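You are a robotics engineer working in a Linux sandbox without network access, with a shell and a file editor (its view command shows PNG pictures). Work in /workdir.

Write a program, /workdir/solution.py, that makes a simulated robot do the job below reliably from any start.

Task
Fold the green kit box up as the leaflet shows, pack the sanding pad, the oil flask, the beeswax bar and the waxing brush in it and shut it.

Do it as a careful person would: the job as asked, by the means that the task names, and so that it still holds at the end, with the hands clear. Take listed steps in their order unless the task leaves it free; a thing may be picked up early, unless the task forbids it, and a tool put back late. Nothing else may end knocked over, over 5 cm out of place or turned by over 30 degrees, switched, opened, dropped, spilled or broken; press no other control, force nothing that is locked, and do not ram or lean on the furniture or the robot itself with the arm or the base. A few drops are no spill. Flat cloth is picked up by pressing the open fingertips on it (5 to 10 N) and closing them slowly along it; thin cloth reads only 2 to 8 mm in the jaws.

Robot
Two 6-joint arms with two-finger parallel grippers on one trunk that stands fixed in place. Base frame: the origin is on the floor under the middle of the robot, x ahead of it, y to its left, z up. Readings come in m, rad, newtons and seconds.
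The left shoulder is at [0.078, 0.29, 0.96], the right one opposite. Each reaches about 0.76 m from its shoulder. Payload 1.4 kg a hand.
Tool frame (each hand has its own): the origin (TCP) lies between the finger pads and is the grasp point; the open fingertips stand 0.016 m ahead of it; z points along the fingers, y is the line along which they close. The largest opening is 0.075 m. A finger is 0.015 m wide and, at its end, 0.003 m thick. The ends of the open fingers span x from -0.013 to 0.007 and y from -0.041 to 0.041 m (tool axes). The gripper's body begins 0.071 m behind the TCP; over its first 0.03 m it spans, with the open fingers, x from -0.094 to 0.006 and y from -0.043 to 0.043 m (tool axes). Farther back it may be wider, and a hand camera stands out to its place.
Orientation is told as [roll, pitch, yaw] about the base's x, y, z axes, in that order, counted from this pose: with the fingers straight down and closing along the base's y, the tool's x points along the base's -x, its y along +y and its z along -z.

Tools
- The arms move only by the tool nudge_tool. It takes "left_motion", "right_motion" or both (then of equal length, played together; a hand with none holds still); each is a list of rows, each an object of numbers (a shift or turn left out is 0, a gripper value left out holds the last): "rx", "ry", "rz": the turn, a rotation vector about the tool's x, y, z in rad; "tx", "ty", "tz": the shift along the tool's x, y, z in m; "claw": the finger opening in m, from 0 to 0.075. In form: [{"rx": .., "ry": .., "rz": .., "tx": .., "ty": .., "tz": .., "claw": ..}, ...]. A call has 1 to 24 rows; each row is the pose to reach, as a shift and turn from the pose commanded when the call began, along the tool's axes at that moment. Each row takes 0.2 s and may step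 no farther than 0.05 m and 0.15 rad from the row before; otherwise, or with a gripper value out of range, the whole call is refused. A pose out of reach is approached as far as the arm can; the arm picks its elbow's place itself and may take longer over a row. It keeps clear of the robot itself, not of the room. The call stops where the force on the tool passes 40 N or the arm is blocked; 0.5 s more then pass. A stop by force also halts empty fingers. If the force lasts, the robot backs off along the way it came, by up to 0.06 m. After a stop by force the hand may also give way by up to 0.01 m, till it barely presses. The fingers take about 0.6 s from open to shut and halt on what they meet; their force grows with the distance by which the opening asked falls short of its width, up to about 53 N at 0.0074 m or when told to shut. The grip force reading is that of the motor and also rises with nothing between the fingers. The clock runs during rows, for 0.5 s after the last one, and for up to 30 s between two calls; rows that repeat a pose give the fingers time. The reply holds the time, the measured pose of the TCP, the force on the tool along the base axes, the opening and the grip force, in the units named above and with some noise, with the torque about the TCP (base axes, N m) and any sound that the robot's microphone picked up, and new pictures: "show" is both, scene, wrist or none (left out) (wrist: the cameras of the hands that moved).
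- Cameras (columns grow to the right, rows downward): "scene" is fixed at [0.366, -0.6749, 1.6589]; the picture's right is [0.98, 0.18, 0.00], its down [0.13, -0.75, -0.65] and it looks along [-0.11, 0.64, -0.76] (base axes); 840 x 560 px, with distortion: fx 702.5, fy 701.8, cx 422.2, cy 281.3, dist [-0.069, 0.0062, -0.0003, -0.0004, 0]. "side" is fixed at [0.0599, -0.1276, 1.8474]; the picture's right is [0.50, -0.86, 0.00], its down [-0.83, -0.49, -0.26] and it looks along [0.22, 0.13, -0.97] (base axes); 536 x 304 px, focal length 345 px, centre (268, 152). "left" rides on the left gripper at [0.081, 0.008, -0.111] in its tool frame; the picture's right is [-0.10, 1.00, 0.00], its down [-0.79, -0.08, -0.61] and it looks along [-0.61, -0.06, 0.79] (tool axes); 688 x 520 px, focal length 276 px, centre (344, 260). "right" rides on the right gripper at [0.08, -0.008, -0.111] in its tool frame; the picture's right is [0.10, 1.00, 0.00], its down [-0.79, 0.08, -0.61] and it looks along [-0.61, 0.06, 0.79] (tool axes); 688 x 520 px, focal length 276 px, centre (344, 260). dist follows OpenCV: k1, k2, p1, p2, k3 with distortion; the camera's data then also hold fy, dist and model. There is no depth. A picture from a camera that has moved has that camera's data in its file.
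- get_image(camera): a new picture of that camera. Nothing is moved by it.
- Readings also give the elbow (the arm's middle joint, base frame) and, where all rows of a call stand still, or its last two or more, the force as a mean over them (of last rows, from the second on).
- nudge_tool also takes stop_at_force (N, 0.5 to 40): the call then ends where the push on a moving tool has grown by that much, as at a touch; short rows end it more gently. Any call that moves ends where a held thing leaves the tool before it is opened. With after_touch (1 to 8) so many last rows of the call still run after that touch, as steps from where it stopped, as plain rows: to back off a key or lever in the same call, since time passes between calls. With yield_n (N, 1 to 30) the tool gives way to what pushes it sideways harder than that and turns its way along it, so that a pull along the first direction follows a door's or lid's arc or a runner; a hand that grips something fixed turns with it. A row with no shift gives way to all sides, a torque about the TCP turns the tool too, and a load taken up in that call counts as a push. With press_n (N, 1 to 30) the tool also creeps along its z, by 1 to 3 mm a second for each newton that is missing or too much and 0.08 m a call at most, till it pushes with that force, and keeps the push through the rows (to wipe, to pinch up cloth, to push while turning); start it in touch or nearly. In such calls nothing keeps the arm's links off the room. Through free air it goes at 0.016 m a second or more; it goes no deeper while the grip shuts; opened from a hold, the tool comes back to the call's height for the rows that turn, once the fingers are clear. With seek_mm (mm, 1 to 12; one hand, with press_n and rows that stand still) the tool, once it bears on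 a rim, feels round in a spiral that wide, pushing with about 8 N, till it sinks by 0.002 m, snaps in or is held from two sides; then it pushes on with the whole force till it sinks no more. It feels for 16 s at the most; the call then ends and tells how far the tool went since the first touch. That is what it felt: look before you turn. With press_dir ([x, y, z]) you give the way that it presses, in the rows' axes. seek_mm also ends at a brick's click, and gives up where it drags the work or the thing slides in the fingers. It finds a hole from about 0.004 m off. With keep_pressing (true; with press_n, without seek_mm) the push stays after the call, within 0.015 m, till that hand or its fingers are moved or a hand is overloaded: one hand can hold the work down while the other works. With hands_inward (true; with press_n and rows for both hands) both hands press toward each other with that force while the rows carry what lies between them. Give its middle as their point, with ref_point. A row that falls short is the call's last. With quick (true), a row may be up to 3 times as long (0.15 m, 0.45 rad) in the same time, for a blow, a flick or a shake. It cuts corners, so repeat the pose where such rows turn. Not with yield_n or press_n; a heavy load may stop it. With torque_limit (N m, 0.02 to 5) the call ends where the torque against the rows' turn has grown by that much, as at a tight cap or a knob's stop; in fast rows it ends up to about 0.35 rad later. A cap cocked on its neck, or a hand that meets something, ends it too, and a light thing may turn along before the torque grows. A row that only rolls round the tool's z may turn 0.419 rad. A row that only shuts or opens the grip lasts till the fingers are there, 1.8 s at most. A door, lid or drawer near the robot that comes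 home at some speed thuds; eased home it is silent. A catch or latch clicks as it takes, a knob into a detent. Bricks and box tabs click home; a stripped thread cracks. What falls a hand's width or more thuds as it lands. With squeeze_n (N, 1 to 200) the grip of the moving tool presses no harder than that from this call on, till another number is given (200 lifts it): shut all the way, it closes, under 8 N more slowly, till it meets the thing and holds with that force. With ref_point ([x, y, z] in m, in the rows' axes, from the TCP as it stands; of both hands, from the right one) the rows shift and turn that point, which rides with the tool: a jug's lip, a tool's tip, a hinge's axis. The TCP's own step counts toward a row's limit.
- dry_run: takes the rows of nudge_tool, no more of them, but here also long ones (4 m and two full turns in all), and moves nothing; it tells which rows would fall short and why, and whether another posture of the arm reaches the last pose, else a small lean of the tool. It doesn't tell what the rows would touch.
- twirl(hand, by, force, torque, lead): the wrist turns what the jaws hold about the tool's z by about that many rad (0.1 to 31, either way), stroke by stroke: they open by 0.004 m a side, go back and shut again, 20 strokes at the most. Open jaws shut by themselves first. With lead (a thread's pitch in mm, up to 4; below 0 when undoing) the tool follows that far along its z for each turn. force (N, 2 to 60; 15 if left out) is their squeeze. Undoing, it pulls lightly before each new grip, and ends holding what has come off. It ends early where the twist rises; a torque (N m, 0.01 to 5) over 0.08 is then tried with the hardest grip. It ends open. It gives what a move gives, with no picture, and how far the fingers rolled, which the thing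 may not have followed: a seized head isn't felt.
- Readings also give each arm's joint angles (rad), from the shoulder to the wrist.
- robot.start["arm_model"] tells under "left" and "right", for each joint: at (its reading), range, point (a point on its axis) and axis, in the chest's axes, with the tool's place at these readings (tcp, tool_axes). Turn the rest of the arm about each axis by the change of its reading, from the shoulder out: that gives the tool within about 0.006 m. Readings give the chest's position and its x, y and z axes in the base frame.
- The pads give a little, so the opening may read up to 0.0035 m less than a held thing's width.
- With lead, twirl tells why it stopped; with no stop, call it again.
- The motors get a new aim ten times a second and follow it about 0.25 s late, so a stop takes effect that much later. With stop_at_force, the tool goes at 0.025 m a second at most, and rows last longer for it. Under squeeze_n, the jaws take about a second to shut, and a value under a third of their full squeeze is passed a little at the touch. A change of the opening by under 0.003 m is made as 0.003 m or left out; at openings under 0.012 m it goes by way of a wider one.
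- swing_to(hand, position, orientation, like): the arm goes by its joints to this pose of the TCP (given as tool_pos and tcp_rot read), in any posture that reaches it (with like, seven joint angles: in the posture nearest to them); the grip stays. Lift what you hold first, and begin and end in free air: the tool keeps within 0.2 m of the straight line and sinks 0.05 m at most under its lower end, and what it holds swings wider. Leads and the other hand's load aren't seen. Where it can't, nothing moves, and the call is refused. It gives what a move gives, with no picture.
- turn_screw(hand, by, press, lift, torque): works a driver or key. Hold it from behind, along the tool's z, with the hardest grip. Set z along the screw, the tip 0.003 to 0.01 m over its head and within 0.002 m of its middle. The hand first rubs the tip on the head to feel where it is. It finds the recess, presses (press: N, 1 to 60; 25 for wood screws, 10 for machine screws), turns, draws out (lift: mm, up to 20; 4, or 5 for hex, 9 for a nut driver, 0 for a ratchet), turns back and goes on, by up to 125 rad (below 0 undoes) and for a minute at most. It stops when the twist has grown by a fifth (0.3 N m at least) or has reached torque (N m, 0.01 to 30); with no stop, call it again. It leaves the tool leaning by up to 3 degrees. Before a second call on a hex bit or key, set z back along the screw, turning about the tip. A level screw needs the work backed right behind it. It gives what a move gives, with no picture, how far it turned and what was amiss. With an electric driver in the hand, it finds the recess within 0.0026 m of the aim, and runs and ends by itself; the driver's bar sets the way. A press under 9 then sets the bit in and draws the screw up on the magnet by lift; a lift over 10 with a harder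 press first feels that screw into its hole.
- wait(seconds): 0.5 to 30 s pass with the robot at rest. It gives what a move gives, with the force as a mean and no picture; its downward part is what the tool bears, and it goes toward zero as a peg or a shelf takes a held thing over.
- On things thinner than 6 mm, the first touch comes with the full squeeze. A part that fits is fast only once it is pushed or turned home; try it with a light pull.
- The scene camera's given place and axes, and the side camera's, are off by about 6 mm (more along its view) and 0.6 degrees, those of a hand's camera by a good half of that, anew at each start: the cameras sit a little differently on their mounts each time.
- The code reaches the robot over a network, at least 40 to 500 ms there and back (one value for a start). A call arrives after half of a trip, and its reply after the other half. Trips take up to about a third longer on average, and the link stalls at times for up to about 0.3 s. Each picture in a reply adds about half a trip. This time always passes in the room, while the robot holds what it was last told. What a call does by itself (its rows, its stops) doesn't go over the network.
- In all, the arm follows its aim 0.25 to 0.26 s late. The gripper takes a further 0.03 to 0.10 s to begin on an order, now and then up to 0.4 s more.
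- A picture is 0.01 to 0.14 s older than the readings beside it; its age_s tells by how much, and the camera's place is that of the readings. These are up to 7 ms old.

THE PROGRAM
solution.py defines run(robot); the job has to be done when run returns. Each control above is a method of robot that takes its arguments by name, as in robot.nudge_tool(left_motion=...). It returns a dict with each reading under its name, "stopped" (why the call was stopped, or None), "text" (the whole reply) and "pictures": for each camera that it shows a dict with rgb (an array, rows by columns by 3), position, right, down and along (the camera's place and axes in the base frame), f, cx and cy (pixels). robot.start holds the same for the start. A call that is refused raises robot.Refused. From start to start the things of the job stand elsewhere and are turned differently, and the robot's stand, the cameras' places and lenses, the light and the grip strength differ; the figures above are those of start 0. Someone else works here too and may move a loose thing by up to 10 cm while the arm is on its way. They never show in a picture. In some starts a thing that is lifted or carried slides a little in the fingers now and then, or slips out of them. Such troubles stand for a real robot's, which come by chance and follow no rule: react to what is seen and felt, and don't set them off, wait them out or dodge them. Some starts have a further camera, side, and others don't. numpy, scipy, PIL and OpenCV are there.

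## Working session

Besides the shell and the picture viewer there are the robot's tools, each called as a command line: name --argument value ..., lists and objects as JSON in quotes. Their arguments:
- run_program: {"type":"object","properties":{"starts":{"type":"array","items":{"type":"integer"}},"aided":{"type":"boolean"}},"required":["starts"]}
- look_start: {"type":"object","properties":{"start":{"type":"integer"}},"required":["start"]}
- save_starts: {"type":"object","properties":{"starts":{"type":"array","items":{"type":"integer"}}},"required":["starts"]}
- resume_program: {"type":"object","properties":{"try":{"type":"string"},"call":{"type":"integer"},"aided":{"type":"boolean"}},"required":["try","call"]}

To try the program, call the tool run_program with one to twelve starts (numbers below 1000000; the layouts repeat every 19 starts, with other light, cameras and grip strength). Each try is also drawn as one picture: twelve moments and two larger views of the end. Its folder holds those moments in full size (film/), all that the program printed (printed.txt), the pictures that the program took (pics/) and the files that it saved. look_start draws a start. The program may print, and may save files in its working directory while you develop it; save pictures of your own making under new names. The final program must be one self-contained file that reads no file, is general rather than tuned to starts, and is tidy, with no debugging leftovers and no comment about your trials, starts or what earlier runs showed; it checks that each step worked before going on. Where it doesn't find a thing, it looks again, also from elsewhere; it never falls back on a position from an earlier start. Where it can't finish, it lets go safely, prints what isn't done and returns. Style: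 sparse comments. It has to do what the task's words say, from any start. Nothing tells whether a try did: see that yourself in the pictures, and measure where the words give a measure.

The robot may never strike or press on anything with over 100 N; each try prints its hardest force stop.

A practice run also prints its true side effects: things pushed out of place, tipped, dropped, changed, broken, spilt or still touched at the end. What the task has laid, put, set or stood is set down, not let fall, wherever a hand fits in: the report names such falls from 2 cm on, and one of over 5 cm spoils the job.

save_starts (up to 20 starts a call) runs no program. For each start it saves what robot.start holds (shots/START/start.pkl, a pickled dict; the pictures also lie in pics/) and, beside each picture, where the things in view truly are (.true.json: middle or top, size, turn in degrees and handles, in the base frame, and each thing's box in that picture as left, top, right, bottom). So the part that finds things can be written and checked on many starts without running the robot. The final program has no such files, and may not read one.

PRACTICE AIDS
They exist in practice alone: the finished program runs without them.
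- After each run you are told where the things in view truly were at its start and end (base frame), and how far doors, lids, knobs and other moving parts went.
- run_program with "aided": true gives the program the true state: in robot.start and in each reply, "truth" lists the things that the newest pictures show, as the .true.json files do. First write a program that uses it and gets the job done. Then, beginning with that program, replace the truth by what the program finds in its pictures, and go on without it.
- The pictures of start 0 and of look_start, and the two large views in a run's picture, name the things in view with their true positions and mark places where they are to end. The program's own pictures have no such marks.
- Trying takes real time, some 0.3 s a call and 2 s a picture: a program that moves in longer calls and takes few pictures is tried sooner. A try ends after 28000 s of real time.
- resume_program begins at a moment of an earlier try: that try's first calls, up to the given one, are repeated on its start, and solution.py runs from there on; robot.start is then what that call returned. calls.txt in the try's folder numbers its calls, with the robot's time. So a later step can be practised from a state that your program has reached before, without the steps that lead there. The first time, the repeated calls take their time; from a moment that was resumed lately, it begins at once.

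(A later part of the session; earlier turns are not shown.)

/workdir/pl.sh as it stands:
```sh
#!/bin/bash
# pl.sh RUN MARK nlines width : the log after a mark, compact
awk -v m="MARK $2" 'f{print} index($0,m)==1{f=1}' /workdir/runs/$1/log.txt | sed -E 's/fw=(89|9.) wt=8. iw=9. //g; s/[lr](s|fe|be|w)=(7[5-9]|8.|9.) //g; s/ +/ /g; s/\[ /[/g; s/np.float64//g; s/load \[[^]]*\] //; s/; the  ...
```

```bash
cd /workdir && ./pl.sh 046_start42 packed 60 200
```

```text
ITEMS ('pad', array([37., -32., 12])) ('flask', array([42., 23., 12])) ('bar', array([-42., 23., 12])) ('brush', array([-44., -28., 12]))
=> 788 bw=15 fl=54 | 0.436 0.217 -178 || m 7 v0 pose [-21.7 0.7] -0.9 rbe:85/77 
=> 794 bw=15 fl=54 | 0.436 0.217 -178 || m 10 v2 pose [-20.9 0.4] -0.8 
 796 look left 0.38 [0.2 -0.3 -0 ] pose [-20.9 0.4] -0.8 
 798 look scene side 0.92 pose [-21.8 -3.7] -0.6 
 799 l err [-1.9 -0.2 -3.5] w 0/-1 g 44 bw=15 fl=54 | 0.436 0.217 -178
 holder left tip err [-6.5 -1.5 -5 ] F [-3.3 1 21.2]
r fold the right back ear ((0.047, 'left', 24, 0, 12, 15, 1), ('wall top', (0.0035, 0), 158, 38, 180)) cost 3.0 reach 0.0 {'arm': 0}
 803 look right 0.51 [0.3 -0.5 -2 ] pose [-21.8 -3.7] -0.6 
 805 look scene side 1.00 pose [-21.8 -5.6] -0.6 
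 806 r err [-3 1.2 -3.7] w 26/-1 g 0 bw=15 fl=54 | 0.436 0.217 -178
 807 r err [3 2.3 4.6] w 32/32 g 0 bw=15 fl=54 | 0.436 0.217 -178
 808 r err [-0.9 -2 -0.6] w 32/32 g 0 bw=15 fl=54 | 0.436 0.217 -178
 810 r rbe:83 err [0.6 -3 1 ] w 9/8 g 0 bw=15 fl=54 | 0.436 0.217 -178
 811 r rbe:90 err [-0.9 -1.5 -0.4] w 6/5 g 0 bw=15 fl=54 | 0.436 0.217 -178
 812 r rbe:98 err [-2 0.1 -3.6] w 6/5 g 0 bw=15 fl=54 | 0.436 0.217 -178
 813 r rbe:102 err [-0.2 -0.4 -0.6] w 6/5 g 0 bw=15 fl=54 rbe=102 | 0.436 0.217 -178
=> 820 bw=15 fl=54 | 0.436 0.217 -178 || m 7 v1 pose [-22.1 -6.2] -0.4 
 824 look left 0.54 [0.3 0.3 0.6] pose [-23.1 -6.2] -0.4 
 826 look scene side 0.80 pose [-21.8 -7.6] -0.7 
 827 l err [-1.5 0.3 -2.5] w 0/-1 g 44 bw=15 fl=54 | 0.437 0.217 -178
 holder left tip err [-2.2 0.7 -3 ] F [-0.3 1.7 17.5]
r shut the lid ((-0.025, 50, -30, 180, 45, 20), ('wall top', (0.0035, 0.04), 136, 46, 270)) cost 9.1 reach 0.1 {}
l tuck (0, 35, 0, 0) cost 0.0
 831 look right 0.26 [0.5 0.1 -0.1] pose [-23.8 -8.6] -1.7 bw:16/4
 833 look scene side 0.77 pose [-20.8 -9.3] -1.5 bw:16/4
 834 r err [-0.7 0.9 0.7] w 0/-1 g 42 bw=4 li=-3 fl=52 | 0.439 0.218 -177
 835 r bw:55 err [1.4 5 5.5] w 0/0 g 42 bw=7 li=-3 fl=52 | 0.439 0.218 -177
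 836 r bw:80 err [-1.2 1.4 2.1] w 35/35 g 0 bw=7 li=-3 fl=52 | 0.439 0.218 -177
 837 r bw:90 li:10 err [-5.1 2.6 -1.4] w 70/70 g 0 bw=7 li=-3 fl=52 | 0.439 0.218 -177
 838 r li:30 err [-4 -3 -9.8] w 70/70 g 0 bw=7 li=-3 fl=52 | 0.439 0.218 -177
 839 r li:43 err [-4.2 -2.3 -10.1] w 70/70 g 0 bw=7 li=-3 fl=52 | 0.439 0.218 -177
SETBACK the right hand did not go where it was told
 SWING right None
 SWING left None
 SWING left None
 SWING right None
=> 863 bw=7 li=-3 fl=51 | 0.439 0.218 -177 || m 0 v0 pose [-22.3 -6.8] -2.1 bw:13/7 fl:55/51 BADEST
=> 867 bw=7 li=-3 fl=51 | 0.439 0.218 -177 || m 10 v1 pose [-21.1 -1 ] -0.4 fl:55/51 
=> 869 bw=7 li=-3 fl=51 | 0.439 0.218 -177 || m 8 v0 pose [-21.1 -4.9] -0.4 fl:55/51 
 871 look left 0.52 [0.7 0.1 0.1] pose [-21.1 -4.9] -0.4 fl:55/51
 873 look scene side 0.93 pose [-20.8 -6.7] -0.4 
 874 l err [-2.7 1.1 -2 ] w 0/-1 g 44 bw=7 li=-3 fl=51 | 0.439 0.218 -177
 holder left tip err [-3.6 0 -4 ] F [0.7 1.9 16.7]
r shut the lid ((-0.025, 50, -30, 180, 45, 20), ('wall top', (0.0035, 0.04), 137, 46, 270)) cost 9.5 reach 0.2 {}
l tuck (0, 35, 0, 90) cost 0.2
 877 look right 0.73 [0.8 2.1 -0.4] pose [-21 -7.4] -0.4 
 878 r err [2 1.1 0.6] w 0/-1 g 44 bw=7 li=-2 fl=52 | 0.439 0.218 -177
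 879 r bw:58 fl:55 err [0.8 1 1.5] w 0/0 g 44 bw=43 li=19 fl=52 | 0.439 0.218 -176
 880 r bw:83 fl:55 err [0.2 1.2 2.6] w 35/35 g 0 bw=68 li=22 fl=52 | 0.439 0.218 -176
 881 r bw:90 li:10 fl:55 err [-4.8 2 -2.6] w 70/70 g 0 bw=83 li=23 fl=52 | 0.439 0.218 -176
 882 r li:30 fl:55 err [-3.1 -3.1 -4.8] w 70/70 g 0 bw=90 li=28 fl=52 | 0.439 0.218 -176
 883 r li:43 fl:55 err [-2.9 -2.5 -6 ] w 70/70 g 0 bw=90 li=43 fl=52 | 0.439 0.218 -176
 884 r li:56 fl:55 err [-5.2 -1.9 -8.1] w 70/70 g 0 bw=90 li=56 fl=52 | 0.439 0.218 -176
 888 r li:67 fl:55 err [-4.9 -1.2 -7.3] w 70/70 g 0 bw=90 li=66 fl=52 | 0.439 0.219 -176
 890 look scene left 0.86 [0.8 -0.9 -0.2] pose [-21 -7.1] -1.3 lbe:80/90 rbe:87/90
 891 l bw:87 li:70 fl:55 err [-1.9 0.2 -2.9] w 0/0 g 44 bw=90 li=66 fl=52 | 0.439 0.219 -176
 892 l bw:87 li:70 fl:55 err [-0.8 0.2 0.3] w 0/0 g 44 bw=90 li=66 fl=54 | 0.439 0.219 -176
 893 l bw:87 li:70 fl:55 err [-1.1 0.4 1 ] w 0/0 g 44 bw=90 li=66 fl=58 | 0.439 0.219 -176
 894 l bw:87 li:70 fl:67 err [-0.6 0.5 -0.3] w 0/0 g 44 bw=90 li=66 fl=69 | 0.439 0.219 -176
```

```bash
cd /workdir && grep -h -A5 "slide it" runs/046_start4[1-4]*/log.txt | grep " err " | grep -v "w 32" | cut -c1-120 | head -8; cat src/pack.py
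```

```text
   133 l  err [ 1.8  0.4 -0.2] load [-0.1  0.   0.2] w 2/0 g 52 wt=7 iw=14 rs=80 rfe=-8 rbe=-8 | 0.429 0.101 180
   401 l  err [ 0.1  0.9 -2.9] load [-0.2  0.2  1.4] w 30/-1 g 0 fw=90 wt=87 iw=92 ls=89 lfe=90 rs=89 rfe=90 rbe=-11 | 0
   402 l  err [-1.7 -2.   1. ] load [0.4 0.3 0.3] w 30/32 g 0 fw=90 wt=87 iw=92 ls=89 lfe=90 rs=89 rfe=90 rbe=-11 | 0.42
   403 l  err [-2.3 -1.5 -0.3] load [0.1 0.4 1.3] w 30/32 g 0 fw=90 wt=87 iw=92 ls=89 lfe=90 rs=89 rfe=90 rbe=-11 | 0.42
   406 l  err [2.4 2.7 1.5] load [ 0.3 -0.5 -0.4] w 9/0 g 51 fw=90 wt=87 iw=94 ls=89 lfe=90 rs=89 rfe=90 rbe=-11 | 0.442
   127 l  err [2.6 0.1 0. ] load [-0.4 -0.3  1.5] w 2/0 g 57 iw=14 rs=81 rfe=-5 rbe=-5 | 0.459 0.185 -175 tilt 1
   347 l  err [-1.4  3.1 -0.6] load [ 0.1 -0.8  1.3] w 9/0 g 57 fw=90 wt=87 iw=94 ls=89 lfe=90 rs=89 rfe=90 rbe=-5 | 0.4
   136 l  err [-0.5 -2.1  0.4] load [ 0.2 -0.  -0.2] w 2/0 g 54 iw=26 ls=81 lfe=-8 lbe=-8 | 0.411 0.141 -180 tilt 1


# ---------------------------------------------------------------- packing
ROOM = np.array([(-0.085, -0.072), (0.085, 0.06)])  # of the tray's floor, clear of where the wings and the flap come down
BERTHS = [(x, y) for y in (0.022, -0.031) for x in (0.04, -0.04)]
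SQUEEZE = 20


def corners(name, F):
    return apply(F, list(product(*zip(ITEMS[name].low, ITEMS[name].high))))


def is_packed(rig, name):
    p = apply(inv(rig.box.pose), corners(name, rig.items[name]))[:, :2]
    return (p > ROOM[0]).all() and (p < ROOM[1]).all()


def filling(name, F):
    """The item as spheres."""
    item = ITEMS[name]
    pts = list(product(np.linspace(-1, 1, 5) * (item.high[0] - 0.008), np.linspace(-1, 1, 3) * (item.high[1] - 0.008), [0.01]))
    return np.c_[apply(F, pts), np.full(len(pts), 0.009)]


def berths(rig, name):
    """Free places in the tray, each with a dislike: those of two rows of two, else any other, else on top of the rest."""
    floor = rig.box.pose @ frame(p=CARD * EZ)
    rows = [(-20 * y, floor @ frame(p=(x, y, 0))) for x, y in BERTHS]
    others = [(2.0, floor @ frame(turn(EZ, yaw), (x, y, 0))) for x, y, yaw in product(np.linspace(-0.06, 0.06, 7), np.linspace(-0.045, 0.035, 6), (0, 90))]
    for places in (rows, others):
        places = [(dislike, F) for dislike, F in places if rig.item_gaps(filling(name, F)).min() > 0.001
                  and (np.abs(apply(inv(floor), corners(name, F))[:, :2] - ROOM.mean(0)) < np.diff(ROOM, axis=0) / 2 - 0.004).all()]
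        if places:
            return places[:8]
    return [(0.0, F @ frame(p=ITEMS[under].height * EZ)) for under, F in rig.items.items() if under != name and is_packed(rig, under)]


def way_stations(rig):
    """Free places on the table."""
    wall, places = rig.leaflet[0, 3], []
    for x, y in product(np.arange(wall - DEPTH + 0.06, wall - 0.05, 0.04), np.arange(rig.span[0], rig.span[1] - 0.04, 0.04)):
        column = np.array([(x, y, TABLE + z, 0.04) for z in np.arange(0.01, 0.15, 0.03)])
        if min(rig.box.gaps(column).min(), rig.item_gaps(column).min()) > 0.015:
            places += [frame(turn(EZ, yaw), (x, y, TABLE)) for yaw in range(0, 180, 45)]
    return places


def grip_pose(name, grip):
    """The hand's pose in the item's frame, and the item's width between the jaws."""
    item, (yaw, pitch, roll) = ITEMS[name], grip
    width, middle = (item.width, item.middle) if yaw % 180 == 0 else (item.length, 0.0)
    T = at_point(turn(EZ, yaw) @ DOWN @ turn(EY, pitch) @ turn(EX, roll), (middle, 0, 0.01), (-0.001, 0, 0.008))
    return shifted(T, EZ * (0.004 - apply(T, finger_points(width + 0.008, 0))[:, 2].min())), width


def taking(name, F, grip, lift=0.0, room=0.022):
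    T, width = grip_pose(name, grip)
    return Step(shifted(F @ T, lift * EZ), min(OPEN, width + room), exempt=0.012)


def leaving(name, hand, grip, place, lift=0.0, slip=0.0):
    """Where the reach asks for it, the hand leans toward its arm, and the item comes down on an edge."""
    G, flip, lean = place
    own, width = grip_pose(name, grip)
    own = shifted(own, -slip * EX)
    F = frame(turn(unit(np.cross(EZ, BASES[hand] - G[:3, 3])), lean) @ G[:3, :3] @ turn(EZ, flip), G[:3, 3])
    lowest = min(corners(name, F)[:, 2].min(), apply(F @ own, finger_points(width + 0.008, 0))[:, 2].min() - 0.002)
    return Step(shifted(F @ own, (G[2, 3] - lowest + lift) * EZ), min(OPEN, width + 0.01), exempt=0.012, spare=0.005)


class Porter:
    """Weighs the ways to carry an item. A plan is a hand, its grip and a place."""

    def __init__(self, rig, name):
        self.rig, self.name = rig, name
        self.rivals = {hand: rig.swept(other(hand), [Step(home_pose(other(hand)))]) for hand in HANDS}
        self.across = [((pitch / 25) ** 2 + (roll / 4.5) ** 2 + rig.tries * rig.dice.random(), (yaw, pitch, roll))
                       for yaw, pitch, roll in product((0, 180), (0, 12, -12, 22, -22, 30, -30, -40), (0, 10, -10))]
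        self.lengthwise = [(10 + (pitch / 25) ** 2 + rig.tries * rig.dice.random(), (yaw, pitch, 0))
                           for yaw, pitch in product((90, 270), (0, 15, -15, 30, -30, 40, -40, -50, -60)) if ITEMS[name].length < 0.069]

    def setting(self, places):
        """Gives for a hand and its grip the best of these places, and its cost."""
        options = [(dislike + (lean / 11) ** 2, (G, flip, lean)) for dislike, G in places for flip in (0, 180) for lean in (0, 13, 25)]
        return cache(lambda hand, grip: self.rig.choose(hand, options, lambda place: [leaving(self.name, hand, grip, place, lift) for lift in (0, 0.045)],
                                                        self.rivals[hand], 30))

    def best(self, F, grips, setting, ceiling):
        plan = None
        for hand, (dislike, grip) in product(HANDS[::-1], sorted(grips)):
            cost = dislike + self.rig.cost(hand, [taking(self.name, F, grip)], self.rivals[hand], ceiling - dislike)
            if cost < ceiling and cost + setting(hand, grip)[1] < ceiling and setting(hand, grip)[0]:
                ceiling, plan = cost + setting(hand, grip)[1], (hand, grip, setting(hand, grip)[0])
        return ceiling, plan

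    def to_tray(self):
        """The plan that gets the item into the tray, or else to where it can be taken there from."""
        rig, name = self.rig, self.name
        F, into_tray = rig.items[name], self.setting(berths(rig, name))
        cost, plan = self.best(F, self.across, into_tray, 18 + 8 * rig.tries)
        if cost > 6.5:
            level = [option for option in self.across if option[1][2] == 0]
            stations = [(self.best(G, level, into_tray, min(12, cost - 3)), G) for G in way_stations(rig)]
            stations = [(onward + 2, G) for (onward, found), G in stations if found]
            cost, plan = min((cost, plan), self.best(F, self.across + self.lengthwise, self.setting(stations), cost), key=lambda pair: pair[0])
        if plan: say(f'{plan[0][0]} carry {name}', plan[1], (apply(inv(rig.box.pose), plan[2][0][:3, 3])[:2] * 1000).round(), plan[2][1:], f'cost {cost:.1f}')
        return plan

    def aside(self, goal):
        """The plan that gets the item well away from where the box is to lie."""
        box, places = self.rig.box.moved(goal), []
        for G in way_stations(self.rig):
            room = box.gaps(filling(self.name, G)).min()
            if room > 0.03:
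                places.append((max(0, 0.07 - room) / 0.015 + ((G[0, 3] - 0.38) / 0.1) ** 2, G))
        cost, plan = self.best(self.rig.items[self.name], self.across, self.setting(places), 18)
        if plan: say(f'{plan[0][0]} carry {self.name} aside', plan[1], (plan[2][0][:2, 3] * 1000).round(), plan[2][1:], f'cost {cost:.1f}')
        return plan


def draw_nearer(rig, name):
    """Hooks the shut fingers over an item that can't be gripped where it lies, and draws it toward the arm."""
    item, hand = ITEMS[name], HANDS[int(rig.items[name][1, 3] < 0)]

    def hooked(option, drawn=0.0, lift=0.0, down=0.0):
        aside, swing, lean, roll, over = option
        F = rig.items[name]
        home = deg(np.arctan2(*(BASES[hand] - F[:3, 3])[1::-1]))
        way, R = turn(EZ, home + aside) @ EX, turn(EZ, home + swing) @ turn(EY, lean) @ turn(EZ, roll) @ DOWN
        rim = (item.high[:2] / (np.abs(way @ F[:3, :2]) + 1e-6)).min() * (over > 0)
        own = (0.004 if R[2, 0] < 0 else -0.003, 0, TIP_Z - over)
        return Step(at_point(R, F[:3, 3] + (item.height + lift) * EZ + (drawn - rim) * way, own), 0.0, -down * (EZ - 0.4 * way * (drawn > 0)), own)

    def free(option):
        path = [shifted(rig.items[name], hooked(option, drawn).T[:3, 3] - hooked(option).T[:3, 3]) for drawn in (0.03, 0.06, 0.09)]
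        return all(min(rig.item_gaps(filling(name, F)).min(), rig.box.gaps(filling(name, F)).min()) > 0 for F in path)

    options = [((aside / 20) ** 2 + (swing / 25) ** 2 + (lean / 50) ** 2 + 4 * (not over) + rig.tries * rig.dice.random(), (aside, swing, lean, roll, over))
               for aside, swing, lean, roll, over in product((0, 20, -20, 40, -40), (0, 15, -15), (20, 35, 45, 53, 61), range(0, 360, 45), (0.011, 0))]
    option, cost = rig.choose(hand, [pair for pair in options if free(pair[1])], lambda o: [hooked(o, 0, 0.02), hooked(o, 0, 0, 5), hooked(o, 0.09)])
    if option is None:
        raise Setback(f'no way to get at the {name}')
    say(f'{hand[0]} draw {name}', option, f'cost {cost:.1f}')
    rig.worker = hand
    rig.park(other(hand))
    rig.travel(hand, hooked(option, 0, 0.03).T, 0.0)
    see_items(rig, hand, [name], 3.5)
    rig.follow(hand, [hooked(option, 0, lift) for lift in (0.02, 0.008, 0.003)], limit=2)
    rig.send({hand: [hooked(option, 0, 0, down) for down in (2, 4, 5)] + [hooked(option, drawn, 0, 5) for drawn in np.arange(0.005, 0.091, 0.007)]})
    rig.trace(hand, hooked(option, 0.09))
    rig.ease(hand, [hooked(option, 0.088, lift) for lift in (0, 0.01, 0.03, 0.05)], rows=4)
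    rig.items[name] = shifted(rig.items[name], hooked(option, 0.085).T[:3, 3] - hooked(option).T[:3, 3])


def pick_up(rig, name, hand, grip):
    """Grips the item, and tells whether it lay the other way round than thought."""
    arm, item, planned = rig.arms[hand], ITEMS[name], rig.items[name]
    rig.park(other(hand))
    above = taking(name, planned, grip, 0.04)
    rig.travel(hand, above.T, above.claw)
    for lift in (0.022, None):
        seen = see_items(rig, hand, [name], 3.5).get(name)
        if seen is None and lift:
            raise Setback(f'the {name} is not where it was')
        if seen is not None:
            backward = seen[:3, 0] @ planned[:3, 0] < 0
            F = seen @ item.reversed if backward else seen
        if np.linalg.norm(F[:3, 3] - planned[:3, 3]) > 0.03 or F[:3, 0] @ planned[:3, 0] < 0.95:
            raise Setback(f'the {name} has moved')
        if lift:
            rig.follow(hand, [taking(name, F, grip, lift)] * 2, limit=3)
    rig.follow(hand, [taking(name, F, grip, lift) for lift in (0.012, 0.003, 0)], limit=2)
    rig.trace(hand, taking(name, F, grip))
    if (tip_of(arm.pose) - tip_of(arm.goal))[2] > 0.008:
        raise Setback(f'a finger has come down on the {name}')
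    rig.send({hand: [Step(arm.goal, 0.0)]}, rest=2, squeeze_n=SQUEEZE)
    rig.ease(hand, [Step(arm.goal)], rows=2)
    say('  grip', round(arm.width * 1000), arm.grip)
    if arm.width < 0.008:
        raise Setback(f'the jaws missed the {name}')
    rig.carrying = hand, apply(inv(arm.goal), filling(name, F)[1::3, :3])
    return backward


def look_past(rig, name, hand, grip, backward):
    """Looks at the box past the item in the hand. Gives by how much that lies farther along itself than the grip was meant."""
    item, picture, C = ITEMS[name], rig.pictures(hand)[0], rig.sight.camera(hand)
    F = rig.arms[hand].pose @ inv(grip_pose(name, grip)[0])
    ends = item.reversed if backward else np.eye(4)
    match = Match(picture, C, rig.box, item, F, colours(picture))
    slip = max(np.arange(-0.02, 0.021, 0.002), key=lambda slip: match.score(F @ frame(p=slip * EX) @ ends) * (1 - 20 * slip ** 2))
    slip = slip * (match.fit(F @ frame(p=slip * EX) @ ends) > 0.15 and grip[0] % 180 == 0) + ends[0, 3]
    say(f'  slip {slip * 1000:.0f} fit {match.fit(F @ frame(p=(slip - ends[0, 3]) * EX) @ ends):.2f}', rig.true_slip(name, F))
    picture.hide(C, filling(name, F @ frame(p=slip * EX)), 0.006)
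    rig.sight.loosen(0.002)
    if rig.sight.fit(picture) < 0.6 and not rig.look('scene', 'side') and find_box(rig, rig.pictures('scene', 'side') + [picture]) < 0.6:
        raise Setback('the box is not where it was')
    return slip


def set_down(rig, name, hand, grip, backward, place):
    def check():
        if arm.width < 0.008:
            raise Setback(f'the {name} has slipped out')

    arm, home = rig.arms[hand], inv(rig.box.pose) @ place[0]
    rig.send({hand: [Step(rig.raised(hand, arm.goal, height)) for height in (0.015, 0.03, 0.05)]})
    check()
    rig.travel(hand, rig.raised(hand, leaving(name, hand, grip, place).T, 0.09))
    check()
    slip = look_past(rig, name, hand, grip, backward)
    if np.abs(home[:2, 3]).max() < 0.07:
        place = rig.box.pose @ home, *place[1:]
    if np.linalg.norm((tip_of(arm.goal) - tip_of(leaving(name, hand, grip, place).T))[:2]) > 0.05:
        rig.travel(hand, rig.raised(hand, leaving(name, hand, grip, place).T, 0.09))
    steps = [Step(leaving(name, hand, grip, place, lift, slip).T) for lift in (0.055, 0.035, 0.015, 0.004, 0)]
    rig.follow(hand, [step for step in steps if arm.joints_for(step.T)[1] < -0.003] or steps[-1:], limit=3)
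    rig.trace(hand, steps[-1])
    check()
    if (tip_of(arm.pose) - tip_of(arm.goal))[2] > 0.016:
        raise Setback(f'the {name} does not go down')
    rig.carrying, rig.items[name] = None, place[0] @ frame(turn(EZ, place[1] + 180 * backward))
    rig.send({hand: [Step(arm.goal, arm.width + 0.012)]}, rest=2, squeeze_n=200)
    rig.ease(hand, [Step(rig.raised(hand, arm.goal, height)) for height in (0.012, 0.03, 0.05, 0.07)], rows=4)
    rig.wanted = None
    see_items(rig, hand, [name], 2)


def carry(rig, name, hand, grip, place):
    rig.worker = hand
    backward = pick_up(rig, name, hand, grip)
    back = rig.items[name] @ frame(turn(EZ, 180 * backward)), 0, 0
    for goal in (place, place, back, back):
        try:
            return set_down(rig, name, hand, grip, backward, goal)
        except Setback as why:
            if not rig.carrying or rig.arms[hand].width < 0.008:
                raise
            say('SETBACK', why)
            rig.ease(hand, [Step(rig.arms[hand].goal)], rows=2)
    raise Setback(f'could not set the {name} down')


def make_room(rig):
    """Puts an item aside that keeps the box from a much better place."""
    let_go(rig)
    for rig.tries in range(3):
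        rig.wanted = None
        now, trials = best_place(rig)[0], []
        for rig.wanted in ITEMS if now > 4 else ():
            trials.append((*best_place(rig), rig.wanted))
        cost, goal, rig.wanted = min(trials, key=lambda trial: trial[0], default=(now, None, None))
        plan = cost < now - 3 and goal is not None and Porter(rig, rig.wanted).aside(goal)
        if not plan:
            break
        try:
            carry(rig, rig.wanted, *plan)
        except Setback as why:
            say('SETBACK', why)
            rig.rise(rig.worker)
            find_items(rig, ITEMS)
    rig.wanted = None


def pack(rig):
    let_go(rig)
    failures, unsure = dict.fromkeys(ITEMS, 0), list(ITEMS)
    for _ in range(22):
        try:
            find_items(rig, unsure)
            unsure = []
            if all(is_packed(rig, name) for name in ITEMS):
                look_down_at(rig, HANDS[int(rig.box.pose[1, 3] < 0)], rig.box.pose[:3, 3])
                see_items(rig, rig.worker, ITEMS)
            loose = [name for name in ITEMS if not is_packed(rig, name)]
            if not loose:
                return
            name = rig.wanted = min(loose, key=lambda name: (failures[name], -rig.items[name][1, 3]))
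            rig.tries, unsure = failures[name], [name]
            failures[name] += 1
            plan = Porter(rig, name).to_tray()
            if plan:
                carry(rig, name, *plan)
                unsure = []
            elif rig.tries or len(loose) == 1:
                draw_nearer(rig, name)
            else:
                unsure = []
        except Setback as why:
            say('SETBACK', why)
            rig.rise(rig.worker)
        rig.wanted = None
    raise Trouble('could not pack the ' + ', the '.join(name for name in ITEMS if not is_packed(rig, name)))
```

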